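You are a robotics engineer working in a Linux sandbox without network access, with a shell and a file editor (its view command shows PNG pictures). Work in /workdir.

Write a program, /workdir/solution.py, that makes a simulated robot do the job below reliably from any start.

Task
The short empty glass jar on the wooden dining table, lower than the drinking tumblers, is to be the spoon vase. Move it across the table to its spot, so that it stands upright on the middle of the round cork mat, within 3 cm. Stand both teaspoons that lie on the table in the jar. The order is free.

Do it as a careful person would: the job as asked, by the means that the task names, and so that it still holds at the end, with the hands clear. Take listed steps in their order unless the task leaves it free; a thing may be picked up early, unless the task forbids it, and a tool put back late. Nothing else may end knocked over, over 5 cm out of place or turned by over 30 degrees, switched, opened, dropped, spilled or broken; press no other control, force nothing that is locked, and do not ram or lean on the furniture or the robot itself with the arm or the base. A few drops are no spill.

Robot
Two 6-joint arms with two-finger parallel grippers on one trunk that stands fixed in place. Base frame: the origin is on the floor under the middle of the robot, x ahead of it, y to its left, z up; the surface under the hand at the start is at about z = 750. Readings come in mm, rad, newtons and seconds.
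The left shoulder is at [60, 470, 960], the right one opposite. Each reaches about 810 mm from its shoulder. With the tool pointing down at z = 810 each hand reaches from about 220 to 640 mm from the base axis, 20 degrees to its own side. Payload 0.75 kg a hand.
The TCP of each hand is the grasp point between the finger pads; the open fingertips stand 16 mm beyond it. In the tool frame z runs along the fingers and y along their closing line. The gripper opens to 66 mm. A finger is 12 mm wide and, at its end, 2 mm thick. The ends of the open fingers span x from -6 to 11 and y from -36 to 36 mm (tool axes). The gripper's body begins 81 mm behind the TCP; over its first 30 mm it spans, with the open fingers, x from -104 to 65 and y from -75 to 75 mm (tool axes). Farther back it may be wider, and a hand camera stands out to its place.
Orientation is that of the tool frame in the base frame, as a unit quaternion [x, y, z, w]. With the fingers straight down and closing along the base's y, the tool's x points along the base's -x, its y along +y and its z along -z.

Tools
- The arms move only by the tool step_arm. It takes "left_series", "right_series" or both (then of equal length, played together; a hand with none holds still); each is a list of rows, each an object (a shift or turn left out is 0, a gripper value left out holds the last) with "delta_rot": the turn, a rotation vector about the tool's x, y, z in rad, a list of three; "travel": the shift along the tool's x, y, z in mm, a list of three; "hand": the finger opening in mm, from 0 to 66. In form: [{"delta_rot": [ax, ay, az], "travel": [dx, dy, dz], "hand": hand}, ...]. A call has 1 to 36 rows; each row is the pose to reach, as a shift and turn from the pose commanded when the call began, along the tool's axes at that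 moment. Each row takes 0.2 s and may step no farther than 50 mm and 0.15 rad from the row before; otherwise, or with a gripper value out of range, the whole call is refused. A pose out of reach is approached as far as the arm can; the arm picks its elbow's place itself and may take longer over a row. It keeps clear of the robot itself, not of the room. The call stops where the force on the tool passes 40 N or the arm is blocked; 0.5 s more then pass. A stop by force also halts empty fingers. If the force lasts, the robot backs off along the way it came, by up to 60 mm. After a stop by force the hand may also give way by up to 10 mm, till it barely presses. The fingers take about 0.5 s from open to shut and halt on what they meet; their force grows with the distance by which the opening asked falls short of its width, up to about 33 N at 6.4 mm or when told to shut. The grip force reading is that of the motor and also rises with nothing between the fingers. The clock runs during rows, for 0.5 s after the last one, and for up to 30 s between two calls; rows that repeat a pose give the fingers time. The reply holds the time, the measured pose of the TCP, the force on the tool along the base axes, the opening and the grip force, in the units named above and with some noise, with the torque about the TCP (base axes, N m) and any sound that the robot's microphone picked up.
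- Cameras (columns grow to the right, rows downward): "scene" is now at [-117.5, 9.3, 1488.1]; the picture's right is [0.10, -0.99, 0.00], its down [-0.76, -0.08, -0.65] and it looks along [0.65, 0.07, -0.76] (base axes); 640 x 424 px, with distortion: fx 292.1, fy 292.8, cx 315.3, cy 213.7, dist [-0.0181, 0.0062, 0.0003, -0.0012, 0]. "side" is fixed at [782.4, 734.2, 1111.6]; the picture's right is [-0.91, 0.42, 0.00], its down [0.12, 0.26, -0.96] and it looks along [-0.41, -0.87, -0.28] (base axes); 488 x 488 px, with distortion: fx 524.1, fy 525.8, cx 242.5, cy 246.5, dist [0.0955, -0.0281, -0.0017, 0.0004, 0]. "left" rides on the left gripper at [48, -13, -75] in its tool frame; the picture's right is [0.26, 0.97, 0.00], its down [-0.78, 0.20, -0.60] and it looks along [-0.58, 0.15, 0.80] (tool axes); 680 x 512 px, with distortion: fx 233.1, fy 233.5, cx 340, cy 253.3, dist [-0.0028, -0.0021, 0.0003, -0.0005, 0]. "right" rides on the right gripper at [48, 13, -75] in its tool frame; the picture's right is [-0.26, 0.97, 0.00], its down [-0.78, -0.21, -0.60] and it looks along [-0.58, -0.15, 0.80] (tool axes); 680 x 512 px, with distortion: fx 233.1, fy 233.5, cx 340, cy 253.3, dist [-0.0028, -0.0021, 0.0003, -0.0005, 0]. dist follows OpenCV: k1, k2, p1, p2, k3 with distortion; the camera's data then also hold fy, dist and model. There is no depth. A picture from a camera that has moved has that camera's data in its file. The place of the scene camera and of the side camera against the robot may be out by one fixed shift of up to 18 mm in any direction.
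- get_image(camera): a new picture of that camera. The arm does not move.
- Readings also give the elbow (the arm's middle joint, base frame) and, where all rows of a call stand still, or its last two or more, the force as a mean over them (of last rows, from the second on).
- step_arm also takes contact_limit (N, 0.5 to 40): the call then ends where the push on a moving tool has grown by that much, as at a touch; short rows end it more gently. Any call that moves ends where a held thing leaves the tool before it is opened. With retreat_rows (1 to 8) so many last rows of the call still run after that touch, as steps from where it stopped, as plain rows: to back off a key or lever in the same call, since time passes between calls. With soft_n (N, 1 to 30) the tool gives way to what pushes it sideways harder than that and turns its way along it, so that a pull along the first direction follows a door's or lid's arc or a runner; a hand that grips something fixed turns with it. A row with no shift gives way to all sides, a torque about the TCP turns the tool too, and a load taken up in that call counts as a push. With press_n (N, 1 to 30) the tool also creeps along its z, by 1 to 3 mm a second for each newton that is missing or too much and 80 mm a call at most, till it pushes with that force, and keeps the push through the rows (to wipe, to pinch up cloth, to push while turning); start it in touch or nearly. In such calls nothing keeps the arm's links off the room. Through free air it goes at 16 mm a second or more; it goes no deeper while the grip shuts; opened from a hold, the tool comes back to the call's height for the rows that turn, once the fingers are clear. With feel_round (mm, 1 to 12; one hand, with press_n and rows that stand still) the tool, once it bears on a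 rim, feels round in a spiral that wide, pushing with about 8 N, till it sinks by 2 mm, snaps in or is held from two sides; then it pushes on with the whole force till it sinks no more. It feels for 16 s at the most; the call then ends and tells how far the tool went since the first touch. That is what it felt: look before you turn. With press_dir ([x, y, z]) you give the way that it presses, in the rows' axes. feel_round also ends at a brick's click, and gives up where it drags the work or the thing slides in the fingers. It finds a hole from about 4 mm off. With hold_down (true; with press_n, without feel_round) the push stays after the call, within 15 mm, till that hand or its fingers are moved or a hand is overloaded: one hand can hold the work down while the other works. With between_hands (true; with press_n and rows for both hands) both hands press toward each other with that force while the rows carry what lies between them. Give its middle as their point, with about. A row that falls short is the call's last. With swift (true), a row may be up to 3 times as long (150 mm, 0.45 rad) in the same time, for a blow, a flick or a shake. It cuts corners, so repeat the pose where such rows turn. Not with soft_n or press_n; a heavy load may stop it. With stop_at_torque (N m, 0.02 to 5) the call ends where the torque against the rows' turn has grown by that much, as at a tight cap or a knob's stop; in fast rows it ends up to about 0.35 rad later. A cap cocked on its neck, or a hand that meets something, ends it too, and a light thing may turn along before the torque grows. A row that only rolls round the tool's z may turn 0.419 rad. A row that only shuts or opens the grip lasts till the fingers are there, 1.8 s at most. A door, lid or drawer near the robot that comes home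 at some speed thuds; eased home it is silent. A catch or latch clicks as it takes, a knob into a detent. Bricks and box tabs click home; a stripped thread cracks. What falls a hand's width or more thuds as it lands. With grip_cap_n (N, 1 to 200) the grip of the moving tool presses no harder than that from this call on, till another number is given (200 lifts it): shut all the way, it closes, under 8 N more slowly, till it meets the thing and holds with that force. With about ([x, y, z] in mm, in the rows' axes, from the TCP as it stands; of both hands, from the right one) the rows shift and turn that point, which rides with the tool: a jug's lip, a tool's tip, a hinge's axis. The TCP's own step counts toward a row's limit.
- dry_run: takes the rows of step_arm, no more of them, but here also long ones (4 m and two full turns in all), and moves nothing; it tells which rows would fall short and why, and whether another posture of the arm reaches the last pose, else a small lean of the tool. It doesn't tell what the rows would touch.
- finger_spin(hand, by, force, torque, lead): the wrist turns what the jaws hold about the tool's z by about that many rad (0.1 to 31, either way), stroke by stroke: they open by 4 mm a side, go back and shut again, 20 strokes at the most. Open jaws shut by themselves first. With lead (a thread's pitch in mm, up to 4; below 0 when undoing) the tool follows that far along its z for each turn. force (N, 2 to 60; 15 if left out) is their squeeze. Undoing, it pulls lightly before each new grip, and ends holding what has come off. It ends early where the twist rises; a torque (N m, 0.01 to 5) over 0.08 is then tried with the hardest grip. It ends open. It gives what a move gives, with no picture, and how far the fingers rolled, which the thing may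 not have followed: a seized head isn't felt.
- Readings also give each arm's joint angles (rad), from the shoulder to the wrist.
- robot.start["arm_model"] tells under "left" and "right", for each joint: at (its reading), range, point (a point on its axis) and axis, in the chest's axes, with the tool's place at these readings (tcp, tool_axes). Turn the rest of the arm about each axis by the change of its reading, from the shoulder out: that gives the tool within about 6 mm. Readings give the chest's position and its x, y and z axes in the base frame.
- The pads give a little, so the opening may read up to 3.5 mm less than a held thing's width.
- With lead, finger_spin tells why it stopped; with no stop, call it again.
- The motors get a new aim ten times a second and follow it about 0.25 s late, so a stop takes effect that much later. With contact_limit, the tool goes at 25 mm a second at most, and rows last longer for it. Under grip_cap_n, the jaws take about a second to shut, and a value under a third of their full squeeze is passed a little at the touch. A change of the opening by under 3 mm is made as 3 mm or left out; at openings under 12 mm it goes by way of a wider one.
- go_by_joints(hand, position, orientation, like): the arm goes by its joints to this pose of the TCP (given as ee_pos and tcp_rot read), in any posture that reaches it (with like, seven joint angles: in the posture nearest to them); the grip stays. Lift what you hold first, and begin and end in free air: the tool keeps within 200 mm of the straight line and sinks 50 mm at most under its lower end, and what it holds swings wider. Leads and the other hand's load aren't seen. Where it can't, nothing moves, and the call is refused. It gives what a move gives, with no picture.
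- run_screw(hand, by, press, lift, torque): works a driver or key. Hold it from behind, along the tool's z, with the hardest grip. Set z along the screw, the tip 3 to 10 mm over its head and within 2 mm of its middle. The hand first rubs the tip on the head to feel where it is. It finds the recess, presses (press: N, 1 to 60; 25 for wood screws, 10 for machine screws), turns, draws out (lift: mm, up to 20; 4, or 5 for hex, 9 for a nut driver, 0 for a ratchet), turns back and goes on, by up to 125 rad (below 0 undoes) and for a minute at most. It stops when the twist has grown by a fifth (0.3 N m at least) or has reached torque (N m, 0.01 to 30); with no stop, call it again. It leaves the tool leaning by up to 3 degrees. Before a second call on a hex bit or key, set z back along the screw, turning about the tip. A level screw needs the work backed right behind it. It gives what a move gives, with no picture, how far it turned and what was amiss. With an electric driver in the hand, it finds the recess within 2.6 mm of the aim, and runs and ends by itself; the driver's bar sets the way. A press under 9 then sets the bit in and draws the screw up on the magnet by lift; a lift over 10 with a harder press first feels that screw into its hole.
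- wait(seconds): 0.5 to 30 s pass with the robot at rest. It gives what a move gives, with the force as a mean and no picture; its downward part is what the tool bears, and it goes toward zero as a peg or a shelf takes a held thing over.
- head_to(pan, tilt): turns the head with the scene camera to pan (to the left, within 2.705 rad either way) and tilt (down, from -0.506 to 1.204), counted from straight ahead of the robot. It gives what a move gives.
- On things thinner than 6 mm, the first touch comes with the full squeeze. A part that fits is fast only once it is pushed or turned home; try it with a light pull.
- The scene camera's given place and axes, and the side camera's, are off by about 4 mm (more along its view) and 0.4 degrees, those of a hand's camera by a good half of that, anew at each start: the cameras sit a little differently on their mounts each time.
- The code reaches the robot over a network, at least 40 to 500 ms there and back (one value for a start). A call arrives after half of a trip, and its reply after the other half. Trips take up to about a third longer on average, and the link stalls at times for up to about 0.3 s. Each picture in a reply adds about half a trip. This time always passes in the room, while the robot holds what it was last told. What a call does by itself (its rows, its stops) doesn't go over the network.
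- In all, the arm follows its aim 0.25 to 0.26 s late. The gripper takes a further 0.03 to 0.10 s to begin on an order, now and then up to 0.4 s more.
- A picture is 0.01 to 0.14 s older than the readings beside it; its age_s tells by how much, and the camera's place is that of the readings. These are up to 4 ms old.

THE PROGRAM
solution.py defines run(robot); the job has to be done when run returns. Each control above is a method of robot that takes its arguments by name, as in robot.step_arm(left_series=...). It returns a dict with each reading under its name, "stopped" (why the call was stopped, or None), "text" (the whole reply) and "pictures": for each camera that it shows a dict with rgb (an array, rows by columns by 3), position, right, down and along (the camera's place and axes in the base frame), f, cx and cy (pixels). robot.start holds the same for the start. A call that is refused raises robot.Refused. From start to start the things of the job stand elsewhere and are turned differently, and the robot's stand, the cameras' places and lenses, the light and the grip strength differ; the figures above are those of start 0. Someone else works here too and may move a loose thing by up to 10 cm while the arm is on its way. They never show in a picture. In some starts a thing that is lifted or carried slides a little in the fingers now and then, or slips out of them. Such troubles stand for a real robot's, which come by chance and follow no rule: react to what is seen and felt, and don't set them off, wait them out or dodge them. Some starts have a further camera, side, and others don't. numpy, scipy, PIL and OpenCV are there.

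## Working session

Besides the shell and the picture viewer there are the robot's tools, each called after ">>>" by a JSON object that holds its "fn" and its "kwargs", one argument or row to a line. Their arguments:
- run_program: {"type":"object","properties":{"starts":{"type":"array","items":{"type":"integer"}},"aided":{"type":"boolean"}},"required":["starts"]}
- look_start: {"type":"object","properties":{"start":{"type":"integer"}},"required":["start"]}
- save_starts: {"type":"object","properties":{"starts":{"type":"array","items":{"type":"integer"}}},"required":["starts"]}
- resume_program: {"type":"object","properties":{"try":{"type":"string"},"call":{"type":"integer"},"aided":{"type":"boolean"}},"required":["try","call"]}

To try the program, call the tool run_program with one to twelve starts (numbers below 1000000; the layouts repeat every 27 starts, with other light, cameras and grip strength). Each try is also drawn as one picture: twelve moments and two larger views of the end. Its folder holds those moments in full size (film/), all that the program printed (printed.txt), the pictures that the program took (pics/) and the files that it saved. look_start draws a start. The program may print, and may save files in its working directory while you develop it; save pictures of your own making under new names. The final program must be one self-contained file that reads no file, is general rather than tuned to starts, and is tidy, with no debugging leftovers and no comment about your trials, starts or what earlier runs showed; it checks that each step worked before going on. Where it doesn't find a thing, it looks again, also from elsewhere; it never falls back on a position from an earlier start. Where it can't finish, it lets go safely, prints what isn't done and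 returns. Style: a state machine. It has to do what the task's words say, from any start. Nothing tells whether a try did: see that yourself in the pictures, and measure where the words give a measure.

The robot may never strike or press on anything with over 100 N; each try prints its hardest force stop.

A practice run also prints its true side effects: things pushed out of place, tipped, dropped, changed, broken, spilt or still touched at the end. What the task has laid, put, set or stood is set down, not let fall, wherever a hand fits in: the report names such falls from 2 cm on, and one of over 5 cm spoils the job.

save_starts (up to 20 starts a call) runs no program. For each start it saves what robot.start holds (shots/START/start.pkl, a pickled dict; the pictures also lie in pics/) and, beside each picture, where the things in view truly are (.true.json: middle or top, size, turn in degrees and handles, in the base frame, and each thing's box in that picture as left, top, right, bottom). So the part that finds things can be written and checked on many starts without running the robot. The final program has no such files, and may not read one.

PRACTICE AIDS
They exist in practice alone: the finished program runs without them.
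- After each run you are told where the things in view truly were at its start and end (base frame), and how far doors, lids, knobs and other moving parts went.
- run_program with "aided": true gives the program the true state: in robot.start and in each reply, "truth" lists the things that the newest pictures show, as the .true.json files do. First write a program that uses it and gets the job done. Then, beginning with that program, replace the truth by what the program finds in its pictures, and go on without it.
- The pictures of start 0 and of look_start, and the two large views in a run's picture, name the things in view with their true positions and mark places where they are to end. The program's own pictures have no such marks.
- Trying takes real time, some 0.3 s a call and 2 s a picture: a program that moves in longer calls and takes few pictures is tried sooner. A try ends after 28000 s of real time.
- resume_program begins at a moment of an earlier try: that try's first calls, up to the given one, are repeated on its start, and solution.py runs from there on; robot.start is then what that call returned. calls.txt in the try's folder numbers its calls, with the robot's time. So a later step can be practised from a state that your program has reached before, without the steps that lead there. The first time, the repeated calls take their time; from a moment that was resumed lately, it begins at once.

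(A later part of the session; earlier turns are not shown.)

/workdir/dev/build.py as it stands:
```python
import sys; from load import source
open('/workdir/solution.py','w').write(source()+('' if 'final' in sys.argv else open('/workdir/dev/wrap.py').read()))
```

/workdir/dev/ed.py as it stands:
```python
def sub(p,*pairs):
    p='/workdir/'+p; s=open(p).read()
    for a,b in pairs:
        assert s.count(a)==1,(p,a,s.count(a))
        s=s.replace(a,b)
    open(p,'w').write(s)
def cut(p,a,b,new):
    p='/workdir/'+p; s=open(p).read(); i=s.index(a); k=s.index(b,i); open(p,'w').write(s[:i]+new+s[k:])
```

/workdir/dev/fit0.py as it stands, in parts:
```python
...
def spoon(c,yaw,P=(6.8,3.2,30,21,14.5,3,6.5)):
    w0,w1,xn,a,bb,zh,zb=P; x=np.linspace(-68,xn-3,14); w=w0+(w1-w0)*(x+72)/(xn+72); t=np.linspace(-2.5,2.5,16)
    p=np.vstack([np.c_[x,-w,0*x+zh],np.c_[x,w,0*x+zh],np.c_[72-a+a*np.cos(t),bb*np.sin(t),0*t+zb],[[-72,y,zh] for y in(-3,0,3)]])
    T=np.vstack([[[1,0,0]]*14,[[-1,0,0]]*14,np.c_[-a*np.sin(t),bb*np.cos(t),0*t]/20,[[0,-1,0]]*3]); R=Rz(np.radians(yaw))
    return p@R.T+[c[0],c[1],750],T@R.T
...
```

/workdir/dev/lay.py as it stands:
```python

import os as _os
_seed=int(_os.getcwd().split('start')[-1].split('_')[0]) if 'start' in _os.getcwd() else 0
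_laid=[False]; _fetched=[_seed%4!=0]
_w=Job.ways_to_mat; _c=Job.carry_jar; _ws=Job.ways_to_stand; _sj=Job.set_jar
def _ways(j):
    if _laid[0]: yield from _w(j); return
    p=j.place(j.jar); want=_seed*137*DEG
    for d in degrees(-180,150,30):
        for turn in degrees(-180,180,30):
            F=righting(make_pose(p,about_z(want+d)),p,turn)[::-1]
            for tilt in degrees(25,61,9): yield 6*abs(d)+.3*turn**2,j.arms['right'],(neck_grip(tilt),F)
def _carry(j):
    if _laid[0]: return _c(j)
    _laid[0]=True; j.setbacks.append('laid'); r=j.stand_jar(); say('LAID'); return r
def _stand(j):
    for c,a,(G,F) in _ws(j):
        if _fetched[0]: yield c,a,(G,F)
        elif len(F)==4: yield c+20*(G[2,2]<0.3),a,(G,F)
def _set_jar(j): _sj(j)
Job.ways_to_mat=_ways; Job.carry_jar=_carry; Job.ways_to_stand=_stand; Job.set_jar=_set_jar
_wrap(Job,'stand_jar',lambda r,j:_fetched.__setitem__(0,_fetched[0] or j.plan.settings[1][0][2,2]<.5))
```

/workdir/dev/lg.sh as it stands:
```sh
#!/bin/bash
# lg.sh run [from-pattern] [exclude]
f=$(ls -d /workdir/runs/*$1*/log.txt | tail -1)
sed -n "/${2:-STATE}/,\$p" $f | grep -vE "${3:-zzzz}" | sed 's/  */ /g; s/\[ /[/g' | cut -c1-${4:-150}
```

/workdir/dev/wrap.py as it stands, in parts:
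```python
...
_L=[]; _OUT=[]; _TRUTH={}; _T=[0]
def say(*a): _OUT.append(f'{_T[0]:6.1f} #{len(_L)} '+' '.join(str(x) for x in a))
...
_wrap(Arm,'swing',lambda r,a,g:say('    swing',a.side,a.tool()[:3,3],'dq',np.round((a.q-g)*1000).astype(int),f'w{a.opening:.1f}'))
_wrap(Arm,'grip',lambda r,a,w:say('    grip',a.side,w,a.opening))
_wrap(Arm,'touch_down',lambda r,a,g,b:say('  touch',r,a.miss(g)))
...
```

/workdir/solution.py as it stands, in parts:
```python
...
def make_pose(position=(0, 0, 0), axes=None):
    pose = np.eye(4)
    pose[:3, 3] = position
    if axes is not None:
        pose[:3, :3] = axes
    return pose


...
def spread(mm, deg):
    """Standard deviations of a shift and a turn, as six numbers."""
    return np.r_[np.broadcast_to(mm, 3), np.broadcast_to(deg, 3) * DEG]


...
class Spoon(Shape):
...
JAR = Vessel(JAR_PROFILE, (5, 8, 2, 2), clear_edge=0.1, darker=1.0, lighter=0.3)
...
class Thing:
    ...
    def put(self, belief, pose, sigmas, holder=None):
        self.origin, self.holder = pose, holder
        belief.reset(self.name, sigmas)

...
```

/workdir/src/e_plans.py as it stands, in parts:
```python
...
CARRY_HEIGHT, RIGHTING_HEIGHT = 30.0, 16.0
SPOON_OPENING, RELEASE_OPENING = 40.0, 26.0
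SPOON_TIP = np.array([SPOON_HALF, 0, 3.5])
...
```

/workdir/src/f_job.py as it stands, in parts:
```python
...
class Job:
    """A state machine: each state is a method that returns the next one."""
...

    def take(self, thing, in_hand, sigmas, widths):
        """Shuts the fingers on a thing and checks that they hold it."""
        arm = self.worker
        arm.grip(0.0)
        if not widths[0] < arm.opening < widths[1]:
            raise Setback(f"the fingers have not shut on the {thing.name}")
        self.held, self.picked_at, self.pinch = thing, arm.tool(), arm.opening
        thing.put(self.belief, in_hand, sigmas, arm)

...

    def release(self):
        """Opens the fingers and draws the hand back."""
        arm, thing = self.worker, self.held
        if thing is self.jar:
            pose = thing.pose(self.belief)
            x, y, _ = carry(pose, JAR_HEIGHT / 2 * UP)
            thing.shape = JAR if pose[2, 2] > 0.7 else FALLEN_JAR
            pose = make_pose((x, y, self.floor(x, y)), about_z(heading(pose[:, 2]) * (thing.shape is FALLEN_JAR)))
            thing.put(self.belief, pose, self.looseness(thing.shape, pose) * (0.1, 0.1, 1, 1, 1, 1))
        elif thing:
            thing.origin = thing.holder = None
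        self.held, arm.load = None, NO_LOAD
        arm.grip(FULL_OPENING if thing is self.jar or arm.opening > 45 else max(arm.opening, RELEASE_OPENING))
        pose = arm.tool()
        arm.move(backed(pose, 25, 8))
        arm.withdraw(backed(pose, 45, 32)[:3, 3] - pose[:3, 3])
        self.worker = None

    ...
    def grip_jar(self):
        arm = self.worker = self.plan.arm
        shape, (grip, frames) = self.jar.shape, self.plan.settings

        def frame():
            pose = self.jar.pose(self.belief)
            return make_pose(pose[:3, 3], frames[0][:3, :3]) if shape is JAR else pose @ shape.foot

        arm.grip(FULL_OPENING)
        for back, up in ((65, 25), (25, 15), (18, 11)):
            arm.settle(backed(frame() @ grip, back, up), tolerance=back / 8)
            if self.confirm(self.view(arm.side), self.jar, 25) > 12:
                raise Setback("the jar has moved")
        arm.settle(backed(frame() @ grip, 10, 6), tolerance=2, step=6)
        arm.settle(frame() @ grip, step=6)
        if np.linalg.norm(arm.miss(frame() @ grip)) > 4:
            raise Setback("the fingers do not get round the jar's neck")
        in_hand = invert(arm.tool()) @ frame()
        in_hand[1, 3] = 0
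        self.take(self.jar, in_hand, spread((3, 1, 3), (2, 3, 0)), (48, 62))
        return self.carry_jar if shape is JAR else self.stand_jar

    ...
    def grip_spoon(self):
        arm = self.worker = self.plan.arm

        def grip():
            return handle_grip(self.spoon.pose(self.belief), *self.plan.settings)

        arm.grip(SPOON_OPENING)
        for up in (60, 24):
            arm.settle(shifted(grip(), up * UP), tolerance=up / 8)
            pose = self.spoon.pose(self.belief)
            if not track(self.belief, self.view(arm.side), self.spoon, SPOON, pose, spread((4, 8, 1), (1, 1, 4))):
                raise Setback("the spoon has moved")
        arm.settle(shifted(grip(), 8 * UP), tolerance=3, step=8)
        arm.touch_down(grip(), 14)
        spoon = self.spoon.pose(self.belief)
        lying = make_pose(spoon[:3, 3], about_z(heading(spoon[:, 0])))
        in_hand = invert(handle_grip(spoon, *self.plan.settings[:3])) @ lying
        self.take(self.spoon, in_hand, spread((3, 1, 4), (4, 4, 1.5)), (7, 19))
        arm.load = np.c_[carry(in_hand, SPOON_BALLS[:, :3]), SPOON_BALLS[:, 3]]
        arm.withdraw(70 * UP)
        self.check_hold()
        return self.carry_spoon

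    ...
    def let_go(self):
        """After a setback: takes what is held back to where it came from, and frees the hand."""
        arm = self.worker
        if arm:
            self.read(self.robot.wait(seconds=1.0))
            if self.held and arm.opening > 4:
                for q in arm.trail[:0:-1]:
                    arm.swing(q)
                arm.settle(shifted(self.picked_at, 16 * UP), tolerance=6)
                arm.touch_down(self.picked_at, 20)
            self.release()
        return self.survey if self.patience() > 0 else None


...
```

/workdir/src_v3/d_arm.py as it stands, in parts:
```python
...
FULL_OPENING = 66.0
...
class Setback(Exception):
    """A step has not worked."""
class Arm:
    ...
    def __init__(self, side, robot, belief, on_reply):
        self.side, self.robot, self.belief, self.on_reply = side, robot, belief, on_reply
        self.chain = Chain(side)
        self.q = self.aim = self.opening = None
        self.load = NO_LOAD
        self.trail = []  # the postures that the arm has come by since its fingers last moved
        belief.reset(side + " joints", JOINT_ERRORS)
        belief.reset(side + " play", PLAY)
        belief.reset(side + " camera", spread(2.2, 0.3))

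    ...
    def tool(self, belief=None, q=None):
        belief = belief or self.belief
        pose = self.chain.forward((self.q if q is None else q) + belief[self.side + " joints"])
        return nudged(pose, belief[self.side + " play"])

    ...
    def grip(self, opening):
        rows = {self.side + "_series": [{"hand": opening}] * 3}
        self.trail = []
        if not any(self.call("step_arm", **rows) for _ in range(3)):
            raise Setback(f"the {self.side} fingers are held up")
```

>>> {"fn": "run_program", "kwargs": {
  "starts": [44,48,52,51,53,56],
  "aided": true
}}

```text
start 44: the program ran to its end; ended at 273 s after 125 calls; force stops 0; side effects: jar h tipped; picture: runs/017_start44/film.png
truly, at the start (base frame, mm): empty jelly jar middle [553.0, -354.0, 794.0], turned 10.0 degrees; cork trivet middle [529.0, -40.0, 756.0], turned 4.0 degrees; teaspoon middle [514.0, 209.0, 753.0], turned 103.0 degrees; teaspoon middle [474.0, -207.0, 753.0], turned -167.0 degrees; salt shaker middle [651.0, -320.0, 792.0], turned 90.0 degrees; pepper shaker middle [651.0, -260.0, 792.0], turned 90.0 degrees
truly, at the end (base frame, mm): empty jelly jar middle [557.0, -354.0, 783.0], turned -4.0 degrees; cork trivet middle [529.0, -40.0, 756.0], turned 4.0 degrees; teaspoon middle [514.0, 209.0, 753.0], turned 103.0 degrees; window stand middle [3310.0, 2450.0, 390.0], turned 0.0 degrees; teaspoon middle [474.0, -207.0, 753.0], turned -167.0 degrees; salt shaker middle [651.0, -320.0, 792.0], turned 90.0 degrees; pepper shaker middle [651.0, -260.0, 792.0], turned 90.0 degrees; fork middle [600.0, -580.0, 752.0], turned 90.0 degrees; napkin middle [460.0, -600.0, 752.0], its own corners [[536.0, -677.0, 751.0], [537.0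, -670.0, 752.0], [531.0, -672.0, 753.0], [530.0, -673.0, 754.0]], 26% lying open; supper plate middle [750.0, -580.0, 761.0], turned 90.0 degrees; tumbler middle [880.0, -420.0, 808.0], turned 90.0 degrees
Setback: the jar has moved.
Setback: the jar has moved.
Setback: the jar does not show where it was.
Setback: the jar has moved.
Setback: the jar has moved.
Setback: the jar has moved.
Not done: the jar is not on the middle of the mat; only 0 of the 2 teaspoons seen standing in the jar

start 48: the program ran to its end; ended at 378 s after 143 calls; force stops 0; side effects: jar h tipped; picture: runs/017_start48/film.png
truly, at the start (base frame, mm): empty jelly jar middle [493.0, -421.0, 794.0], turned -129.0 degrees; cork trivet middle [433.0, -66.0, 756.0], turned 62.0 degrees; teaspoon middle [513.0, 130.0, 753.0], turned -30.0 degrees; teaspoon middle [512.0, -255.0, 753.0], turned 65.0 degrees; napkin middle [460.0, -550.0, 752.0], its own corners [[536.0, -627.0, 751.0], [537.0, -620.0, 752.0], [531.0, -622.0, 753.0], [530.0, -623.0, 754.0]], 26% lying open; salt shaker middle [623.0, -270.0, 792.0], turned 90.0 degrees; pepper shaker middle [623.0, -210.0, 792.0], turned 90.0 degrees; fork middle [600.0, -530.0, 752.0], turned 90.0 degrees
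truly, at the end (base frame, mm): empty jelly jar middle [331.0, -451.0, 784.0], turned -173.0 degrees; cork trivet middle [433.0, -66.0, 756.0], turned 62.0 degrees; teaspoon middle [513.0, 130.0, 753.0], turned -30.0 degrees; teaspoon middle [512.0, -255.0, 753.0], turned 65.0 degrees; napkin middle [460.0, -550.0, 752.0], its own corners [[536.0, -627.0, 751.0], [537.0, -620.0, 752.0], [531.0, -622.0, 753.0], [530.0, -623.0, 754.0]], 26% lying open; salt shaker middle [623.0, -270.0, 792.0], turned 90.0 degrees; pepper shaker middle [623.0, -210.0, 792.0], turned 90.0 degrees; fork middle [600.0, -530.0, 752.0], turned 90.0 degrees
Setback: the jar does not show where it was.
Setback: the jar does not show where it was.
Setback: the jar does not show where it was.
Setback: the jar does not show where it was.
Setback: no jar is to be seen.
Setback: the jar does not show where it was.
Not done: the jar is not on the middle of the mat; only 0 of the 2 teaspoons seen standing in the jar

start 52: the program ran to its end; ended at 750 s after 276 calls; force stops 0; side effects: jar h tipped; picture: runs/017_start52/film.png
truly, at the start (base frame, mm): empty jelly jar middle [441.0, -328.0, 794.0], turned -97.0 degrees; cork trivet middle [448.0, -50.0, 756.0], turned -150.0 degrees; teaspoon middle [471.0, 156.0, 753.0], turned 29.0 degrees; teaspoon middle [370.0, -208.0, 753.0], turned 171.0 degrees; salt shaker middle [532.0, -320.0, 792.0], turned 90.0 degrees; pepper shaker middle [532.0, -260.0, 792.0], turned 90.0 degrees; napkin middle [410.0, -600.0, 752.0], its own corners [[486.0, -677.0, 751.0], [487.0, -670.0, 752.0], [481.0, -672.0, 753.0], [480.0, -673.0, 754.0]], 26% lying open; fork middle [550.0, -580.0, 752.0], turned 90.0 degrees;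 supper plate middle [700.0, -580.0, 761.0], turned 90.0 degrees
truly, at the end (base frame, mm): empty jelly jar middle [448.0, -318.0, 784.0], turned -122.0 degrees; cork trivet middle [448.0, -50.0, 756.0], turned -150.0 degrees; teaspoon middle [471.0, 156.0, 753.0], turned 29.0 degrees; teaspoon middle [370.0, -208.0, 753.0], turned 171.0 degrees; salt shaker middle [535.0, -319.0, 792.0], turned 88.0 degrees; pepper shaker middle [532.0, -260.0, 792.0], turned 90.0 degrees; napkin middle [410.0, -600.0, 752.0], its own corners [[486.0, -677.0, 751.0], [487.0, -670.0, 752.0], [481.0, -672.0, 753.0], [480.0, -673.0, 754.0]], 26% lying open; fork middle [550.0, -580.0, 752.0], turned 90.0 degrees; supper plate middle [700.0, -580.0, 761.0], turned 90.0 degrees; tumbler middle [830.0, -420.0, 808.0], turned 90.0 degrees
Setback: the jar does not show where it was.
Setback: the jar has moved.
Setback: the right arm stopped in row 5 (right hand): the held thing left the tool; the commanded pose is now the measured one.
Setback: no jar is to be seen.
Setback: no jar is to be seen.
Setback: the jar does not show where it was.
Setback: the fingers do not get round the jar's neck.
Setback: no jar is to be seen.
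Setback: the jar does not show where it was.
Setback: no jar is to be seen.
Setback: the jar does not show where it was.
Setback: the jar has moved.
Setback: the jar does not show where it was.
Not done: the jar is not on the middle of the mat; only 0 of the 2 teaspoons seen standing in the jar

start 51: the program ran to its end; ended at 284 s after 165 calls; force stops 0; side effects: none; picture: runs/017_start51/film.png
truly, at the start (base frame, mm): empty jelly jar middle [543.0, -310.0, 794.0], turned 72.0 degrees; cork trivet middle [457.0, -52.0, 756.0], turned -43.0 degrees; teaspoon middle [514.0, 150.0, 753.0], turned 81.0 degrees; teaspoon middle [389.0, -269.0, 753.0], turned -120.0 degrees; napkin middle [410.0, -500.0, 752.0], its own corners [[486.0, -577.0, 751.0], [487.0, -570.0, 752.0], [481.0, -572.0, 753.0], [480.0, -573.0, 754.0]], 26% lying open; salt shaker middle [650.0, -267.0, 792.0], turned 90.0 degrees; fork middle [550.0, -480.0, 752.0], turned 90.0 degrees; pepper shaker middle [650.0, -207.0, 792.0], turned 90.0 degrees
truly, at the end (base frame, mm): empty jelly jar middle [461.0, -53.0, 806.0], turned 98.0 degrees; cork trivet middle [457.0, -52.0, 756.0], turned -43.0 degrees; teaspoon middle [514.0, 150.0, 753.0], turned 81.0 degrees; teaspoon middle [389.0, -269.0, 753.0], turned -120.0 degrees; pepper shaker middle [650.0, -207.0, 792.0], turned 90.0 degrees; salt shaker middle [650.0, -267.0, 792.0], turned 90.0 degrees; tumbler middle [810.0, 80.0, 808.0], turned 90.0 degrees
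Setback: the right arm stopped in row 4 (right hand): the held thing left the tool; the commanded pose is now the measured one.
Setback: the fingers do not get round the jar's neck.
Not done: the jar is not on the middle of the mat; only 0 of the 2 teaspoons seen standing in the jar

start 53: the program ran to its end; ended at 296 s after 106 calls; force stops 0; side effects: jar h tipped; picture: runs/017_start53/film.png
truly, at the start (base frame, mm): empty jelly jar middle [506.0, -199.0, 794.0], turned 8.0 degrees; cork trivet middle [376.0, -52.0, 756.0], turned 81.0 degrees; teaspoon middle [511.0, 202.0, 753.0], turned -132.0 degrees; window stand middle [3259.0, 2501.0, 390.0], turned 0.0 degrees; teaspoon middle [387.0, -228.0, 753.0], turned -101.0 degrees; salt shaker middle [581.0, -270.0, 792.0], turned 90.0 degrees; pepper shaker middle [581.0, -210.0, 792.0], turned 90.0 degrees
truly, at the end (base frame, mm): empty jelly jar middle [551.0, -149.0, 784.0], turned 61.0 degrees; cork trivet middle [376.0, -52.0, 756.0], turned 81.0 degrees; teaspoon middle [511.0, 202.0, 753.0], turned -132.0 degrees; teaspoon middle [387.0, -228.0, 753.0], turned -101.0 degrees; pepper shaker middle [587.0, -214.0, 792.0], turned 85.0 degrees; salt shaker middle [581.0, -270.0, 792.0], turned 90.0 degrees; tumbler middle [810.0, 30.0, 808.0], turned 90.0 degrees
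Setback: the jar does not show where it was.
Setback: the jar does not show where it was.
Setback: the jar does not show where it was.
Setback: the jar does not show where it was.
Setback: the jar does not show where it was.
Not done: the jar is not on the middle of the mat; only 0 of the 2 teaspoons seen standing in the jar

start 56: the program ran to its end; ended at 660 s after 234 calls; force stops 0; side effects: jar h tipped; picture: runs/017_start56/film.png
truly, at the start (base frame, mm): empty jelly jar middle [468.0, -442.0, 794.0], turned -74.0 degrees; cork trivet middle [436.0, -15.0, 756.0], turned 168.0 degrees; teaspoon middle [407.0, 240.0, 753.0], turned -32.0 degrees; teaspoon middle [386.0, -208.0, 753.0], turned 157.0 degrees; salt shaker middle [518.0, -320.0, 792.0], turned 90.0 degrees; pepper shaker middle [518.0, -260.0, 792.0], turned 90.0 degrees; napkin middle [410.0, -600.0, 752.0], its own corners [[486.0, -677.0, 751.0], [487.0, -670.0, 752.0], [481.0, -672.0, 753.0], [480.0, -673.0, 754.0]], 26% lying open
truly, at the end (base frame, mm): empty jelly jar middle [341.0, -538.0, 784.0], turned 56.0 degrees; cork trivet middle [436.0, -15.0, 756.0], turned 168.0 degrees; teaspoon middle [407.0, 240.0, 753.0], turned -32.0 degrees; teaspoon middle [386.0, -208.0, 753.0], turned 157.0 degrees; napkin middle [407.0, -611.0, 752.0], its own corners [[494.0, -676.0, 751.0], [494.0, -669.0, 752.0], [489.0, -672.0, 753.0], [487.0, -673.0, 754.0]], 26% lying open; fork middle [550.0, -580.0, 752.0], turned 90.0 degrees
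Setback: the jar does not show where it was.
Setback: the jar does not show where it was.
Setback: the jar does not show where it was.
Setback: the jar has moved.
Setback: no jar is to be seen.
Setback: no jar is to be seen.
Setback: no jar is to be seen.
Setback: no jar is to be seen.
Setback: no jar is to be seen.
Not done: the jar is not on the middle of the mat; only 0 of the 2 teaspoons seen standing in the jar
```

```bash
cd /workdir && for r in 44 48 52 53 56; do echo == $r; dev/lg.sh 017_start$r "LAID" "move |swing|grip |aim_at|shaker|tumbler|mat |bystand|STATE|scene jar 0.[12]|place to look" 125 | head -$([ $r = 48 ] && echo 30 || echo 21); done
```

```text
== 44
 110.4 #50 LAID
 114.6 #52 search scene fallen 0.64@555,-358 0.30@543,-334 0.22@541,-360
 114.6 #52 track scene jar-fallen True q0.81 v1.00 at [554.8 -357.4 784. ] err [-2.2 -3.4 1. ] 
 114.6 #52 plan the jar right cost 21.3 [115, 0, -95, 112] [24 45 52 -21 95 120]
 123.3 #55 search right fallen 0.66@557,-357 0.43@559,-311 0.41@471,-495
 123.3 #55 track right jar-fallen True q0.66 v1.00 at [556. -357. 784.1] err [-1. -3. 1.1] 
 123.3 #55 plan the jar right cost 21.0 [115, 0, -95, -120] [24 46 51 -21 96 120]
 127.9 #58 search right fallen 0.69@557,-352 0.24@571,-334 0.18@543,-334
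 127.9 #58 track right jar-fallen True q1.00 v0.69 MOVED at [557.6 -344.8 784.1] err [0.6 9.2 1.1] 
 127.9 #58 SETBACK the jar has moved
 141.1 #64 search scene fallen 0.65@556,-355 0.20@528,-355 0.20@528,-355
 141.1 #64 track scene jar-fallen True q0.81 v1.00 MOVED at [556. -357.1 784. ] err [-1. -3.1 1. ] 
 141.1 #64 plan the jar right cost 21.4 [115, 0, -95, -93] [24 45 51 -21 95 120]
 149.9 #67 search right fallen 0.67@556,-357 0.42@466,-499 0.40@680,-493
 149.9 #67 track right jar-fallen True q0.72 v1.00 at [556.6 -356.9 784. ] err [-0.4 -2.9 1. ] 
 149.9 #67 plan the jar right cost 20.9 [115, 0, -94, 88] [24 45 51 -21 95 119]
 154.5 #70 search right fallen 0.73@558,-348 0.24@574,-334 0.18@544,-334
 154.5 #70 track right jar-fallen True q0.96 v0.72 MOVED at [558. -344.8 784.1] err [1. 9.2 1.1] 
 154.5 #70 SETBACK the jar has moved
 167.4 #76 search scene fallen 0.63@556,-357 0.37@560,-339 0.21@532,-355
 167.4 #76 track scene jar-fallen True q0.81 v1.00 MOVED at [556.2 -357.7 784. ] err [-0.8 -3.7 1. ] 
== 48
 111.8 #47 LAID
 117.9 #49 search scene fallen 0.67@497,-425 0.23@479,-437 0.23@479,-437
 117.9 #49 track scene jar-fallen True q0.91 v1.00 at [496. -421.7 784. ] err [4. 3.3 0. ] 
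 117.9 #49 plan the jar right cost 18.6 [115, 0, -265, 82] [-7 24 89 20 76 -112]
 127.1 #52 search right fallen 0.57@494,-414 0.46@500,-456 0.36@506,-510
 127.1 #52 track right jar-fallen False q0.44 v1.00 at [496. -421.7 784. ] err [4. 3.3 0. ] 
 127.1 #52 track right jar-fallen False q0.54 v0.81 at [496. -421.7 784. ] err [4. 3.3 0. ] 
 127.1 #52 SETBACK the jar does not show where it was
 134.3 #54 search scene fallen 0.68@496,-424 0.21@488,-434 0.21@488,-434
 134.3 #54 track scene jar-fallen True q0.91 v1.00 at [495.8 -421.9 784. ] err [3.8 3.1 0. ] 
 134.3 #54 plan the jar right cost 18.6 [115, 0, -265, 82] [-7 24 89 20 76 -112]
 143.5 #57 search right fallen 0.59@494,-414 0.47@500,-456 0.37@492,-510
 143.5 #57 track right jar-fallen False q0.56 v1.00 at [495.8 -421.9 784. ] err [3.8 3.1 0. ] 
 143.5 #57 track right jar-fallen True q0.62 v0.81 MOVED at [497.7 -449. 783.9] err [5.7 -24. -0.1] 
 143.5 #57 plan the jar right cost 18.8 [115, 0, -83, -70] [19 23 91 -31 74 109]
 158.0 #62 search right fallen 0.43@499,-448 0.43@501,-466 0.30@475,-486
 158.0 #62 track right jar-fallen False q0.54 v0.75 at [497.7 -449. 783.9] err [5.7 -24. -0.1] 
 158.0 #62 track right jar-fallen False q0.57 v0.88 at [497.7 -449. 783.9] err [5.7 -24. -0.1] 
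 158.0 #62 SETBACK the jar does not show where it was
 171.3 #68 search scene fallen 0.61@496,-423 0.42@470,-481 0.42@470,-481
 171.3 #68 track scene jar-fallen True q0.94 v1.00 MOVED at [495.8 -423.4 784. ] err [3.8 1.6 0. ] 
 171.3 #68 plan the jar right cost 19.5 [115, 0, -265, 91] [-7 24 89 20 76 -112]
 180.6 #71 search right fallen 0.54@494,-413 0.44@500,-457 0.35@528,-511
 180.6 #71 track right jar-fallen True q0.75 v1.00 at [494.8 -418. 784. ] err [2.8 7. 0. ] 
 180.6 #71 plan the jar right cost 19.1 [115, 0, -264, 92] [-6 24 90 20 76 -113]
 185.7 #74 search right fallen 0.52@494,-417 0.30@482,-447 0.24@482,-447
 185.7 #74 track right jar-fallen True q0.79 v0.75 at [494.8 -418.1 784.1] err [2.8 6.9 0.1] 
 188.3 #76 search right fallen 0.50@500,-423 0.28@494,-405 0.26@482,-435
 188.3 #76 track right jar-fallen True q0.81 v0.66 MOVED at [500.1 -424.4 784.2] err [8.1 0.6 0.2] 
 190.5 #78 search right fallen 0.58@499,-411 0.49@501,-433 0.27@481,-451
== 52
 103.7 #48 LAID
 107.3 #50 search scene jar 0.30@439,-316 0.16@435,-352 0.16@429,-347
 107.3 #50 search scene fallen 0.76@438,-336 0.18@410,-360 0.18@410,-360
 107.3 #50 track scene jar-fallen True q0.91 v1.00 at [439. -335.1 784. ] err [1. -1.1 1. ] 
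 107.3 #50 plan the jar right cost 25.6 [115, 0, -74, 68] [41 8 116 -37 57 134]
 116.8 #53 search right fallen 0.65@439,-339 0.40@561,-249 0.36@525,-245
 116.8 #53 track right jar-fallen True q0.62 v1.00 at [439.4 -336.4 783.9] err [1.4 -2.4 0.9] 
 116.8 #53 plan the jar right cost 25.0 [115, 0, -75, -26] [41 8 116 -37 57 134]
 121.5 #56 search right fallen 0.60@436,-329 0.48@442,-349 0.11@424,-343
 121.5 #56 track right jar-fallen True q0.92 v0.75 MOVED at [435.7 -327.2 783.9] err [-2.3 6.8 0.9] 
 123.8 #58 search right fallen 0.55@443,-344 0.26@431,-300 0.13@407,-352
 123.8 #58 track right jar-fallen False q0.57 v0.88 at [435.7 -327.2 783.9] err [-2.3 6.8 0.9] 
 123.8 #58 SETBACK the jar does not show where it was
 136.6 #64 search scene jar 0.30@439,-313 0.17@434,-350 0.14@418,-340
 136.6 #64 search scene fallen 0.74@440,-337 0.26@418,-321 0.18@428,-335
 136.6 #64 track scene jar-fallen True q1.00 v1.00 MOVED at [439. -336.3 784. ] err [1. -2.3 1. ] 
 136.6 #64 plan the jar right cost 25.5 [115, 0, -74, -84] [41 8 116 -37 57 133]
 146.0 #67 search right fallen 0.62@439,-338 0.37@561,-248 0.35@525,-244
 146.0 #67 track right jar-fallen True q0.78 v1.00 at [439.7 -337.3 783.8] err [1.7 -3.3 0.8] 
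 146.0 #67 plan the jar right cost 25.1 [115, 0, -75, -84] [40 8 116 -37 57 134]
 150.7 #70 search right fallen 0.56@437,-330 0.46@443,-350 0.11@411,-374
== 53
 157.2 #70 LAID
 164.7 #72 search scene fallen 0.45@537,-151 0.34@561,-179 0.17@549,-139
 164.7 #72 track scene jar-fallen True q0.84 v1.00 at [543.8 -154. 784. ] err [-7.2 -5. -0. ] 
 164.7 #72 plan the jar right cost 7.2 [43, 0, -210, 120] [59 35 92 -57 56 -50]
 177.6 #76 search right fallen 0.43@568,-242 0.36@598,-238 0.33@550,-222
 177.6 #76 SETBACK the jar does not show where it was
 188.7 #79 search scene fallen 0.45@526,-144 0.35@532,-180 0.32@568,-166
 188.7 #79 search scene jar 0.42@583,-229 0.33@545,-194 0.30@770,-413
 188.7 #79 search scene fallen 0.44@596,-242 0.43@546,-240 0.42@574,-288
 199.0 #81 search right jar 0.32@790,-382 0.30@809,-441 0.29@555,-226
 199.0 #81 search right fallen 0.70@542,-156 0.42@504,-526 0.39@510,-478
 199.0 #81 track right jar-fallen True q0.84 v1.00 at [543.1 -154.4 784. ] err [-7.9 -5.4 0. ] 
 205.2 #82 plan the jar right cost 7.6 [43, 0, -210, 120] [60 36 92 -56 56 -50]
 217.2 #86 search right fallen 0.42@567,-242 0.40@597,-238 0.35@547,-222
 217.2 #86 track right jar-fallen False q0.39 v0.56 at [543.1 -154.4 784. ] err [-7.9 -5.4 0. ] 
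 217.2 #86 SETBACK the jar does not show where it was
 228.3 #89 search scene fallen 0.40@529,-160 0.33@561,-184 0.17@523,-180
 228.3 #89 search scene jar 0.42@582,-229 0.34@553,-221 0.31@831,-378
 228.3 #89 search scene fallen 0.45@594,-242 0.42@546,-238 0.41@528,-160
 238.5 #91 search right jar 0.32@839,-446 0.31@745,-400 0.29@574,-209
 238.5 #91 search right fallen 0.60@542,-156 0.42@526,-148 0.41@442,-506
== 56
 103.6 #50 LAID
 111.0 #52 search scene jar 0.56@472,-444 0.20@455,-460 0.20@455,-460
 111.0 #52 search scene fallen 0.75@466,-440 0.26@438,-466 0.26@438,-466
 111.0 #52 track scene jar True q0.79 v1.00 MOVED at [472.2 -443.9 794. ] err [6.2 -2.9 10. ] 
 111.0 #52 plan the jar right cost 1.5 [24, 0, 34, 50] [-9 -7 119 19 52 -54]
 117.6 #55 search right jar 0.25@523,-317 0.24@413,-553 0.22@490,-356
 117.6 #55 SETBACK the jar does not show where it was
 121.7 #57 search scene jar 0.55@475,-446 0.38@459,-432 0.20@454,-460
 121.7 #57 search scene fallen 0.76@466,-440 0.66@486,-456 0.26@464,-472
 121.7 #57 search scene jar 0.55@473,-444 0.39@495,-262 0.37@524,-271
 121.7 #57 search scene fallen 0.76@466,-440 0.66@486,-454 0.44@600,-524
 132.4 #59 search right jar 0.33@459,-436 0.30@282,-340 0.29@513,-309
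 132.4 #59 search right fallen 0.63@468,-444 0.33@620,-514 0.31@492,-290
 132.4 #59 track right jar-fallen True q0.69 v1.00 MOVED at [465.4 -441.8 784. ] err [-0.6 -0.8 0. ] 
 138.0 #60 plan the jar right cost 18.8 [115, 0, -219, 112] [-5 32 76 12 93 -148]
 147.2 #63 search right fallen 0.59@467,-440 0.43@429,-554 0.43@407,-564
 147.2 #63 track right jar-fallen False q0.59 v1.00 at [465.4 -441.8 784. ] err [-0.6 -0.8 0. ] 
 147.2 #63 track right jar-fallen True q0.71 v0.44 MOVED at [434.4 -554.7 784. ] err [-31.6 -113.7 -0. ] 
 147.2 #63 plan the jar right cost 22.3 [115, 0, 1, -168] [-32 2 125 35 46 -54]
 157.5 #67 search right fallen 0.31@427,-576 0.23@435,-522 0.20@403,-568
 157.5 #67 SETBACK the jar does not show where it was
```

```bash
cd /workdir && for r in 51 52 53; do echo == $r; grep -E "STATE (stand_jar|carry_jar)|SETBACK|LAID|touch|grip right 0" runs/017_start$r/log.txt | cut -c1-110 | head -14; done; grep -B6 -m1 STOPPED runs/017_start51/log.txt | cut -c1-120;  grep -B6 -m1 STOPPED runs/017_start52/log.txt | cut -c1-120; grep -c . /dev/null; for d in runs/01[0-7]*; do grep -H "held thing left" $d/log.txt 2>/dev/null | grep STOPPED | cut -c6-50; done; python3 - <<'E'
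import pickle
s,L=pickle.load(open('/workdir/runs/013_start34/log.pkl','rb'))
for i in range(53,60): print(i,L[i][0],L[i][2]['text'][:700].replace('\n',' | ') if i in (54,57,58) else '')
E
```

```text
== 51
  86.8 #39     grip right 0.0 55.7
  86.8 #39 STATE stand_jar
 104.3 #52   touch True [-1.3 -1.4  2.4]
 109.8 #55 LAID
 140.1 #70     grip right 0.0 56.0
 140.1 #70 STATE stand_jar
 156.5 #82   touch True [-2.4 -0.7  2.7]
 188.9 #103     grip right 0.0 55.7
 188.9 #103 STATE carry_jar
 191.0 #104 SETBACK the right arm stopped in row 4 (right hand): the held thing left the tool; the commanded p
 224.1 #127 SETBACK the fingers do not get round the jar's neck
 256.0 #149     grip right 0.0 55.4
 256.0 #149 STATE carry_jar
 278.1 #161   touch True [ -1.5   0.5 -13. ]
== 52
  84.9 #35     grip right 0.0 55.9
  84.9 #35 STATE stand_jar
  98.8 #45   touch True [-2.   1.6 -4.7]
 103.7 #48 LAID
 123.8 #58 SETBACK the jar does not show where it was
 154.8 #74 SETBACK the jar has moved
 194.1 #96     grip right 0.0 51.5
 194.1 #96 STATE stand_jar
 196.4 #97 SETBACK the right arm stopped in row 5 (right hand): the held thing left the tool; the commanded po
 283.4 #121 SETBACK no jar is to be seen
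 357.2 #140 SETBACK no jar is to be seen
 396.2 #153 SETBACK the jar does not show where it was
 454.5 #183 SETBACK the fingers do not get round the jar's neck
 537.8 #207 SETBACK no jar is to be seen
== 53
  74.9 #27 SETBACK the jar does not show where it was
 135.5 #55     grip right 0.0 55.8
 135.5 #55 STATE stand_jar
 152.2 #67   touch True [-0.8 -1.2 -3.6]
 157.2 #70 LAID
 177.6 #76 SETBACK the jar does not show where it was
 217.2 #86 SETBACK the jar does not show where it was
 256.9 #96 SETBACK the jar does not show where it was
 295.9 #106 SETBACK the jar does not show where it was
 184.0 #99     move r [ 546 -315  857] miss [-0.4  0.3  0.7] rot0.5 lag [ 1 41 -4  8 16 -6] w65.9
 185.4 #100     move r [ 552 -313  844] miss [-3.  -0.1 -1.3] rot1.0 lag [ -4   5  12   7   0 -14] w65.9
 186.4 #101     move r [ 549 -311  843] miss [ 0.5 -2.1 -0.4] rot1.1 lag [-2  5 10  5 -1 -6] w65.9
 187.4 #102     move r [ 549 -313  843] miss [0.1 0.1 0.1] rot0.3 lag [ 5  5  1 -3  6 10] w65.9
 188.9 #103     grip right 0.0 55.7
 188.9 #103 STATE carry_jar
 191.0 #104 STOPPED stopped in row 4 (right hand): the held thing left the tool; the commanded pose is now the measured 
 189.0 #92     move r [ 448 -382  804] miss [2.4 0.6 2.9] rot0.7 lag [  3   8   1  13   8 -10] w65.9
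 190.1 #93     move r [ 452 -381  808] miss [-2.1 -0.5 -1.6] rot0.6 lag [ 3 33  7 10 10 -3] w65.9
 191.1 #94     move r [ 451 -380  807] miss [-1.  -1.6 -0.2] rot0.7 lag [ 1 32  0  0  0 -5] w65.9
 192.6 #95     move r [ 454 -385  793] miss [-0.9 -0.  -1.2] rot0.2 lag [ 2  2 11  7  5 -7] w65.9
 194.1 #96     grip right 0.0 51.5
 194.1 #96 STATE stand_jar
 196.4 #97 STOPPED stopped in row 5 (right hand): the held thing left the tool; the commanded pose is now the measured o
0
013_start34/log.txt: 130.8 #58 STOPPED stoppe
013_start35/log.txt: 163.2 #70 STOPPED stoppe
013_start35/log.txt: 210.7 #92 STOPPED stoppe
013_start36/log.txt: 275.1 #121 STOPPED stopp
013_start37/log.txt:  90.4 #36 STOPPED stoppe
013_start38/log.txt:  85.6 #36 STOPPED stoppe
017_start51/log.txt: 191.0 #104 STOPPED stopp
017_start52/log.txt: 196.4 #97 STOPPED stoppe
53 step_arm 
54 step_arm t: 125.3 | left_ee_pos: [245.7, 664.9, 1001.9] | left_tcp_rot: [-0.289, 0.957, 0.027, 0.003] | left_contact_force: [0.5, 0.3, 0.4] | left_mean force: [0.73, 1.03, -0.3] | left_torque: [0.02, -0.01, -0.03] | left_grip_width: 66.0 | left_finger_force: 0.0 | left_joint angles: [-0.777, -0.295, 0.0, 2.077, -0.047, 1.33, -0.18] | left_elbow: [38.1, 449.0, 1263.9] | right_ee_pos: [636.2, -283.2, 843.3] | right_tcp_rot: [0.214, 0.891, -0.097, 0.387] | right_contact_force: [-17.1, -9.6, 2.9] | right_mean force: [-15.83, -8.38, 4.11] | right_torque: [-0.07, 0.01, 0.1] | right_grip_width: 56.4 | right_finger_force: 32.6 | right_joint angles: [0.518, 0.787, 0.0, 1.307, -1.004, 0.819, 1.625] | right_elbow: [281.1, -343.9, 1129.0] | right jo
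55 step_arm 
56 step_arm 
57 step_arm t: 130.8 | left_ee_pos: [245.7, 664.9, 1002.0] | left_tcp_rot: [-0.289, 0.957, 0.027, 0.003] | left_contact_force: [0.7, -0.2, 0.8] | left_torque: [-0.13, 0.11, 0.01] | left_grip_width: 66.0 | left_finger_force: 0.0 | left_joint angles: [-0.777, -0.295, 0.0, 2.077, -0.047, 1.33, -0.18] | left_elbow: [38.1, 449.0, 1263.9] | right_ee_pos: [503.4, -212.5, 884.9] | right_tcp_rot: [-0.048, 0.915, 0.016, 0.4] | right_contact_force: [-4.2, -4.9, 0.2] | right_torque: [0.22, 0.02, 0.32] | right_grip_width: 0.0 | right_finger_force: 26.0 | right_joint angles: [0.688, 0.358, 0.0, 1.941, -1.319, 0.438, 1.714] | right_elbow: [184.0, -368.0, 1219.9] | right joints allow a turn about the tool's z of: [1.222, -4.712] | chest position: [-0.0, 
58 wait t: 132.3 | left_ee_pos: [245.6, 664.9, 1002.0] | left_tcp_rot: [-0.289, 0.957, 0.027, 0.003] | left_contact_force: [1.2, 1.1, 0.6] | left_mean force: [1.14, 0.82, 0.98] | left_torque: [-0.14, 0.13, -0.02] | left_grip_width: 66.0 | left_finger_force: 0.1 | left_joint angles: [-0.777, -0.297, 0.0, 2.077, -0.047, 1.33, -0.18] | left_elbow: [38.1, 449.0, 1263.9] | right_ee_pos: [503.6, -212.4, 885.1] | right_tcp_rot: [-0.048, 0.915, 0.016, 0.4] | right_contact_force: [-3.4, -4.0, -0.3] | right_mean force: [-3.59, -4.34, 0.1] | right_torque: [0.2, 0.03, 0.32] | right_grip_width: 0.0 | right_finger_force: 26.2 | right_joint angles: [0.688, 0.358, 0.0, 1.939, -1.319, 0.44, 1.714] | right_elbow: [184.0, -368.0, 1219.9] | chest position:
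59 step_arm 
```

```bash
cd /workdir && python3 - <<'E'
import sys; sys.path.insert(0,'dev')
from ed import *
cut('src/f_job.py',"    def take(self","    def release(self",'''    def take(self, thing, in_hand, sigmas, opening, widest):
        """Shuts the fingers towards this opening and checks that the thing halts them."""
        arm = self.worker
        arm.grip(opening)
        if not arm.blocked() or arm.opening > widest:
            raise Setback(f"the fingers have not shut on the {thing.name}")
        self.held, self.picked_at, self.pinch = thing, arm.tool(), arm.opening
        thing.put(self.belief, in_hand, sigmas, arm)

    def check_hold(self):
        """Feels that the thing is still held, and by a handle's taper how far it has slid."""
        opening = self.worker.opening
        if not self.worker.blocked():
            raise Setback(f"the {self.held.name} has slipped out of the fingers")
        if self.held is self.spoon:
            slide = np.clip((opening - self.pinch) / Spoon.TAPER, -20, 20)
            self.spoon.origin = self.spoon.origin @ make_pose((slide, 0, 0))
        self.pinch = opening

''')
sub('src/f_job.py',
("spread((3, 1, 3), (2, 3, 0)), (48, 62))","spread((3, 1, 3), (2, 3, 0)), LIGHT_HOLD if shape is JAR else FIRM_HOLD, 62)"),
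("spread((3, 1, 4), (4, 4, 1.5)), (7, 19))","spread((3, 1, 4), (4, 4, 1.5)), 0.0, 19)"),
("if self.held and arm.opening > 4:","if self.held and arm.blocked():"))
sub('src/e_plans.py',("SPOON_OPENING, RELEASE","LIGHT_HOLD, FIRM_HOLD = 53.0, 49.0  # openings asked for on the jar's neck, which is 56 wide\nSPOON_OPENING, RELEASE"))
sub('src/d_arm.py',("        self.q = self.aim = self.opening = None\n","        self.q = self.aim = self.opening = None\n        self.asked = FULL_OPENING\n"),
("        self.trail = []\n        if not any","        self.asked, self.trail = opening, []\n        if not any"),
('''fingers are held up")
''','''fingers are held up")

    def blocked(self):
        """Whether something between the fingers keeps them wider than they were asked to be."""
        return self.opening > max(self.asked + 1.0, 5.0)
'''))
sub('dev/lay.py',("_w=Job.ways_to_mat","LIGHT_HOLD=FIRM_HOLD\n_w=Job.ways_to_mat"))
sub('dev/wrap.py',("say('    grip',a.side,w,a.opening)","say('    grip',a.side,w,a.opening,'F',_L[-1][2][a.side+'_finger_force'])"))
E
python3 dev/build.py; cat > dev/jaronly.py <<'E'

def _stop(j): return None
Job.approach_spoon=_stop
E
cat dev/jaronly.py >> solution.py
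```

```text
(no output)
```

>>> {"fn": "run_program", "kwargs": {
  "starts": [34,37,38,51,52],
  "aided": true
}}

```text
start 34: the program ran to its end; ended at 125 s after 56 calls; force stops 0; side effects: none; picture: runs/018_start34/film.png
truly, at the start (base frame, mm): empty jelly jar middle [566.0, -284.0, 794.0], turned -95.0 degrees; cork trivet middle [483.0, 113.0, 756.0], turned 101.0 degrees; teaspoon middle [467.0, 323.0, 753.0], turned -92.0 degrees; teaspoon middle [471.0, -163.0, 753.0], turned -17.0 degrees; salt shaker middle [613.0, -170.0, 792.0], turned 90.0 degrees; pepper shaker middle [613.0, -110.0, 792.0], turned 90.0 degrees; napkin middle [510.0, -450.0, 752.0], its own corners [[586.0, -527.0, 751.0], [587.0, -520.0, 752.0], [581.0, -522.0, 753.0], [580.0, -523.0, 754.0]], 26% lying open
truly, at the end (base frame, mm): empty jelly jar middle [485.0, 111.0, 806.0], turned -101.0 degrees; cork trivet middle [483.0, 113.0, 756.0], turned 101.0 degrees; teaspoon middle [467.0, 323.0, 753.0], turned -92.0 degrees; teaspoon middle [471.0, -163.0, 753.0], turned -17.0 degrees; napkin middle [510.0, -450.0, 752.0], its own corners [[586.0, -527.0, 751.0], [587.0, -520.0, 752.0], [581.0, -522.0, 753.0], [580.0, -523.0, 754.0]], 26% lying open
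Not done: only 0 of the 2 teaspoons seen standing in the jar

start 37: the program ran to its end; ended at 158 s after 67 calls; force stops 0; side effects: none; picture: runs/018_start37/film.png
truly, at the start (base frame, mm): empty jelly jar middle [446.0, -381.0, 794.0], turned -69.0 degrees; cork trivet middle [424.0, -103.0, 756.0], turned -21.0 degrees; teaspoon middle [521.0, 110.0, 753.0], turned -57.0 degrees; teaspoon middle [571.0, -369.0, 753.0], turned 99.0 degrees
truly, at the end (base frame, mm): empty jelly jar middle [425.0, -101.0, 806.0], turned -59.0 degrees; cork trivet middle [424.0, -103.0, 756.0], turned -21.0 degrees; teaspoon middle [521.0, 110.0, 753.0], turned -57.0 degrees; window stand middle [3260.0, 2450.0, 390.0], turned 0.0 degrees; teaspoon middle [571.0, -369.0, 753.0], turned 99.0 degrees; napkin middle [410.0, -600.0, 752.0], its own corners [[486.0, -677.0, 751.0], [487.0, -670.0, 752.0], [481.0, -672.0, 753.0], [480.0, -673.0, 754.0]], 26% lying open; fork middle [550.0, -580.0, 752.0], turned 90.0 degrees
Setback: the jar does not show where it was.
Not done: only 0 of the 2 teaspoons seen standing in the jar

start 38: the program ran to its end; ended at 123 s after 54 calls; force stops 0; side effects: none; picture: runs/018_start38/film.png
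truly, at the start (base frame, mm): empty jelly jar middle [634.0, -338.0, 794.0], turned 57.0 degrees; cork trivet middle [551.0, -61.0, 756.0], turned -116.0 degrees; teaspoon middle [562.0, 213.0, 753.0], turned -19.0 degrees; teaspoon middle [542.0, -231.0, 753.0], turned -2.0 degrees
truly, at the end (base frame, mm): empty jelly jar middle [553.0, -59.0, 806.0], turned 69.0 degrees; cork trivet middle [551.0, -61.0, 756.0], turned -116.0 degrees; teaspoon middle [562.0, 213.0, 753.0], turned -19.0 degrees; teaspoon middle [542.0, -231.0, 753.0], turned -2.0 degrees; napkin middle [410.0, -550.0, 752.0], its own corners [[486.0, -627.0, 751.0], [487.0, -620.0, 752.0], [481.0, -622.0, 753.0], [480.0, -623.0, 754.0]], 26% lying open; fork middle [550.0, -530.0, 752.0], turned 90.0 degrees
Not done: only 0 of the 2 teaspoons seen standing in the jar

start 51: the program ran to its end; ended at 118 s after 51 calls; force stops 0; side effects: none; picture: runs/018_start51/film.png
truly, at the start (base frame, mm): empty jelly jar middle [543.0, -310.0, 794.0], turned 72.0 degrees; cork trivet middle [457.0, -52.0, 756.0], turned -43.0 degrees; teaspoon middle [514.0, 150.0, 753.0], turned 81.0 degrees; teaspoon middle [389.0, -269.0, 753.0], turned -120.0 degrees; napkin middle [410.0, -500.0, 752.0], its own corners [[486.0, -577.0, 751.0], [487.0, -570.0, 752.0], [481.0, -572.0, 753.0], [480.0, -573.0, 754.0]], 26% lying open; salt shaker middle [650.0, -267.0, 792.0], turned 90.0 degrees; fork middle [550.0, -480.0, 752.0], turned 90.0 degrees; pepper shaker middle [650.0, -207.0, 792.0], turned 90.0 degrees
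truly, at the end (base frame, mm): empty jelly jar middle [457.0, -52.0, 806.0], turned 97.0 degrees; cork trivet middle [457.0, -52.0, 756.0], turned -43.0 degrees; teaspoon middle [514.0, 150.0, 753.0], turned 81.0 degrees; teaspoon middle [389.0, -269.0, 753.0], turned -120.0 degrees; napkin middle [410.0, -500.0, 752.0], its own corners [[486.0, -577.0, 751.0], [487.0, -570.0, 752.0], [481.0, -572.0, 753.0], [480.0, -573.0, 754.0]], 26% lying open; fork middle [550.0, -480.0, 752.0], turned 90.0 degrees
Not done: only 0 of the 2 teaspoons seen standing in the jar

start 52: the program ran to its end; ended at 127 s after 56 calls; force stops 0; side effects: none; picture: runs/018_start52/film.png
truly, at the start (base frame, mm): empty jelly jar middle [441.0, -328.0, 794.0], turned -97.0 degrees; cork trivet middle [448.0, -50.0, 756.0], turned -150.0 degrees; teaspoon middle [471.0, 156.0, 753.0], turned 29.0 degrees; teaspoon middle [370.0, -208.0, 753.0], turned 171.0 degrees; salt shaker middle [532.0, -320.0, 792.0], turned 90.0 degrees; pepper shaker middle [532.0, -260.0, 792.0], turned 90.0 degrees; napkin middle [410.0, -600.0, 752.0], its own corners [[486.0, -677.0, 751.0], [487.0, -670.0, 752.0], [481.0, -672.0, 753.0], [480.0, -673.0, 754.0]], 26% lying open; fork middle [550.0, -580.0, 752.0], turned 90.0 degrees; supper plate middle [700.0, -580.0, 761.0], turned 90.0 degrees
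truly, at the end (base frame, mm): empty jelly jar middle [449.0, -48.0, 806.0], turned -100.0 degrees; cork trivet middle [448.0, -50.0, 756.0], turned -150.0 degrees; teaspoon middle [471.0, 156.0, 753.0], turned 29.0 degrees; teaspoon middle [370.0, -208.0, 753.0], turned 171.0 degrees; napkin middle [410.0, -600.0, 752.0], its own corners [[486.0, -677.0, 751.0], [487.0, -670.0, 752.0], [481.0, -672.0, 753.0], [480.0, -673.0, 754.0]], 26% lying open; fork middle [550.0, -580.0, 752.0], turned 90.0 degrees
Not done: only 0 of the 2 teaspoons seen standing in the jar
```

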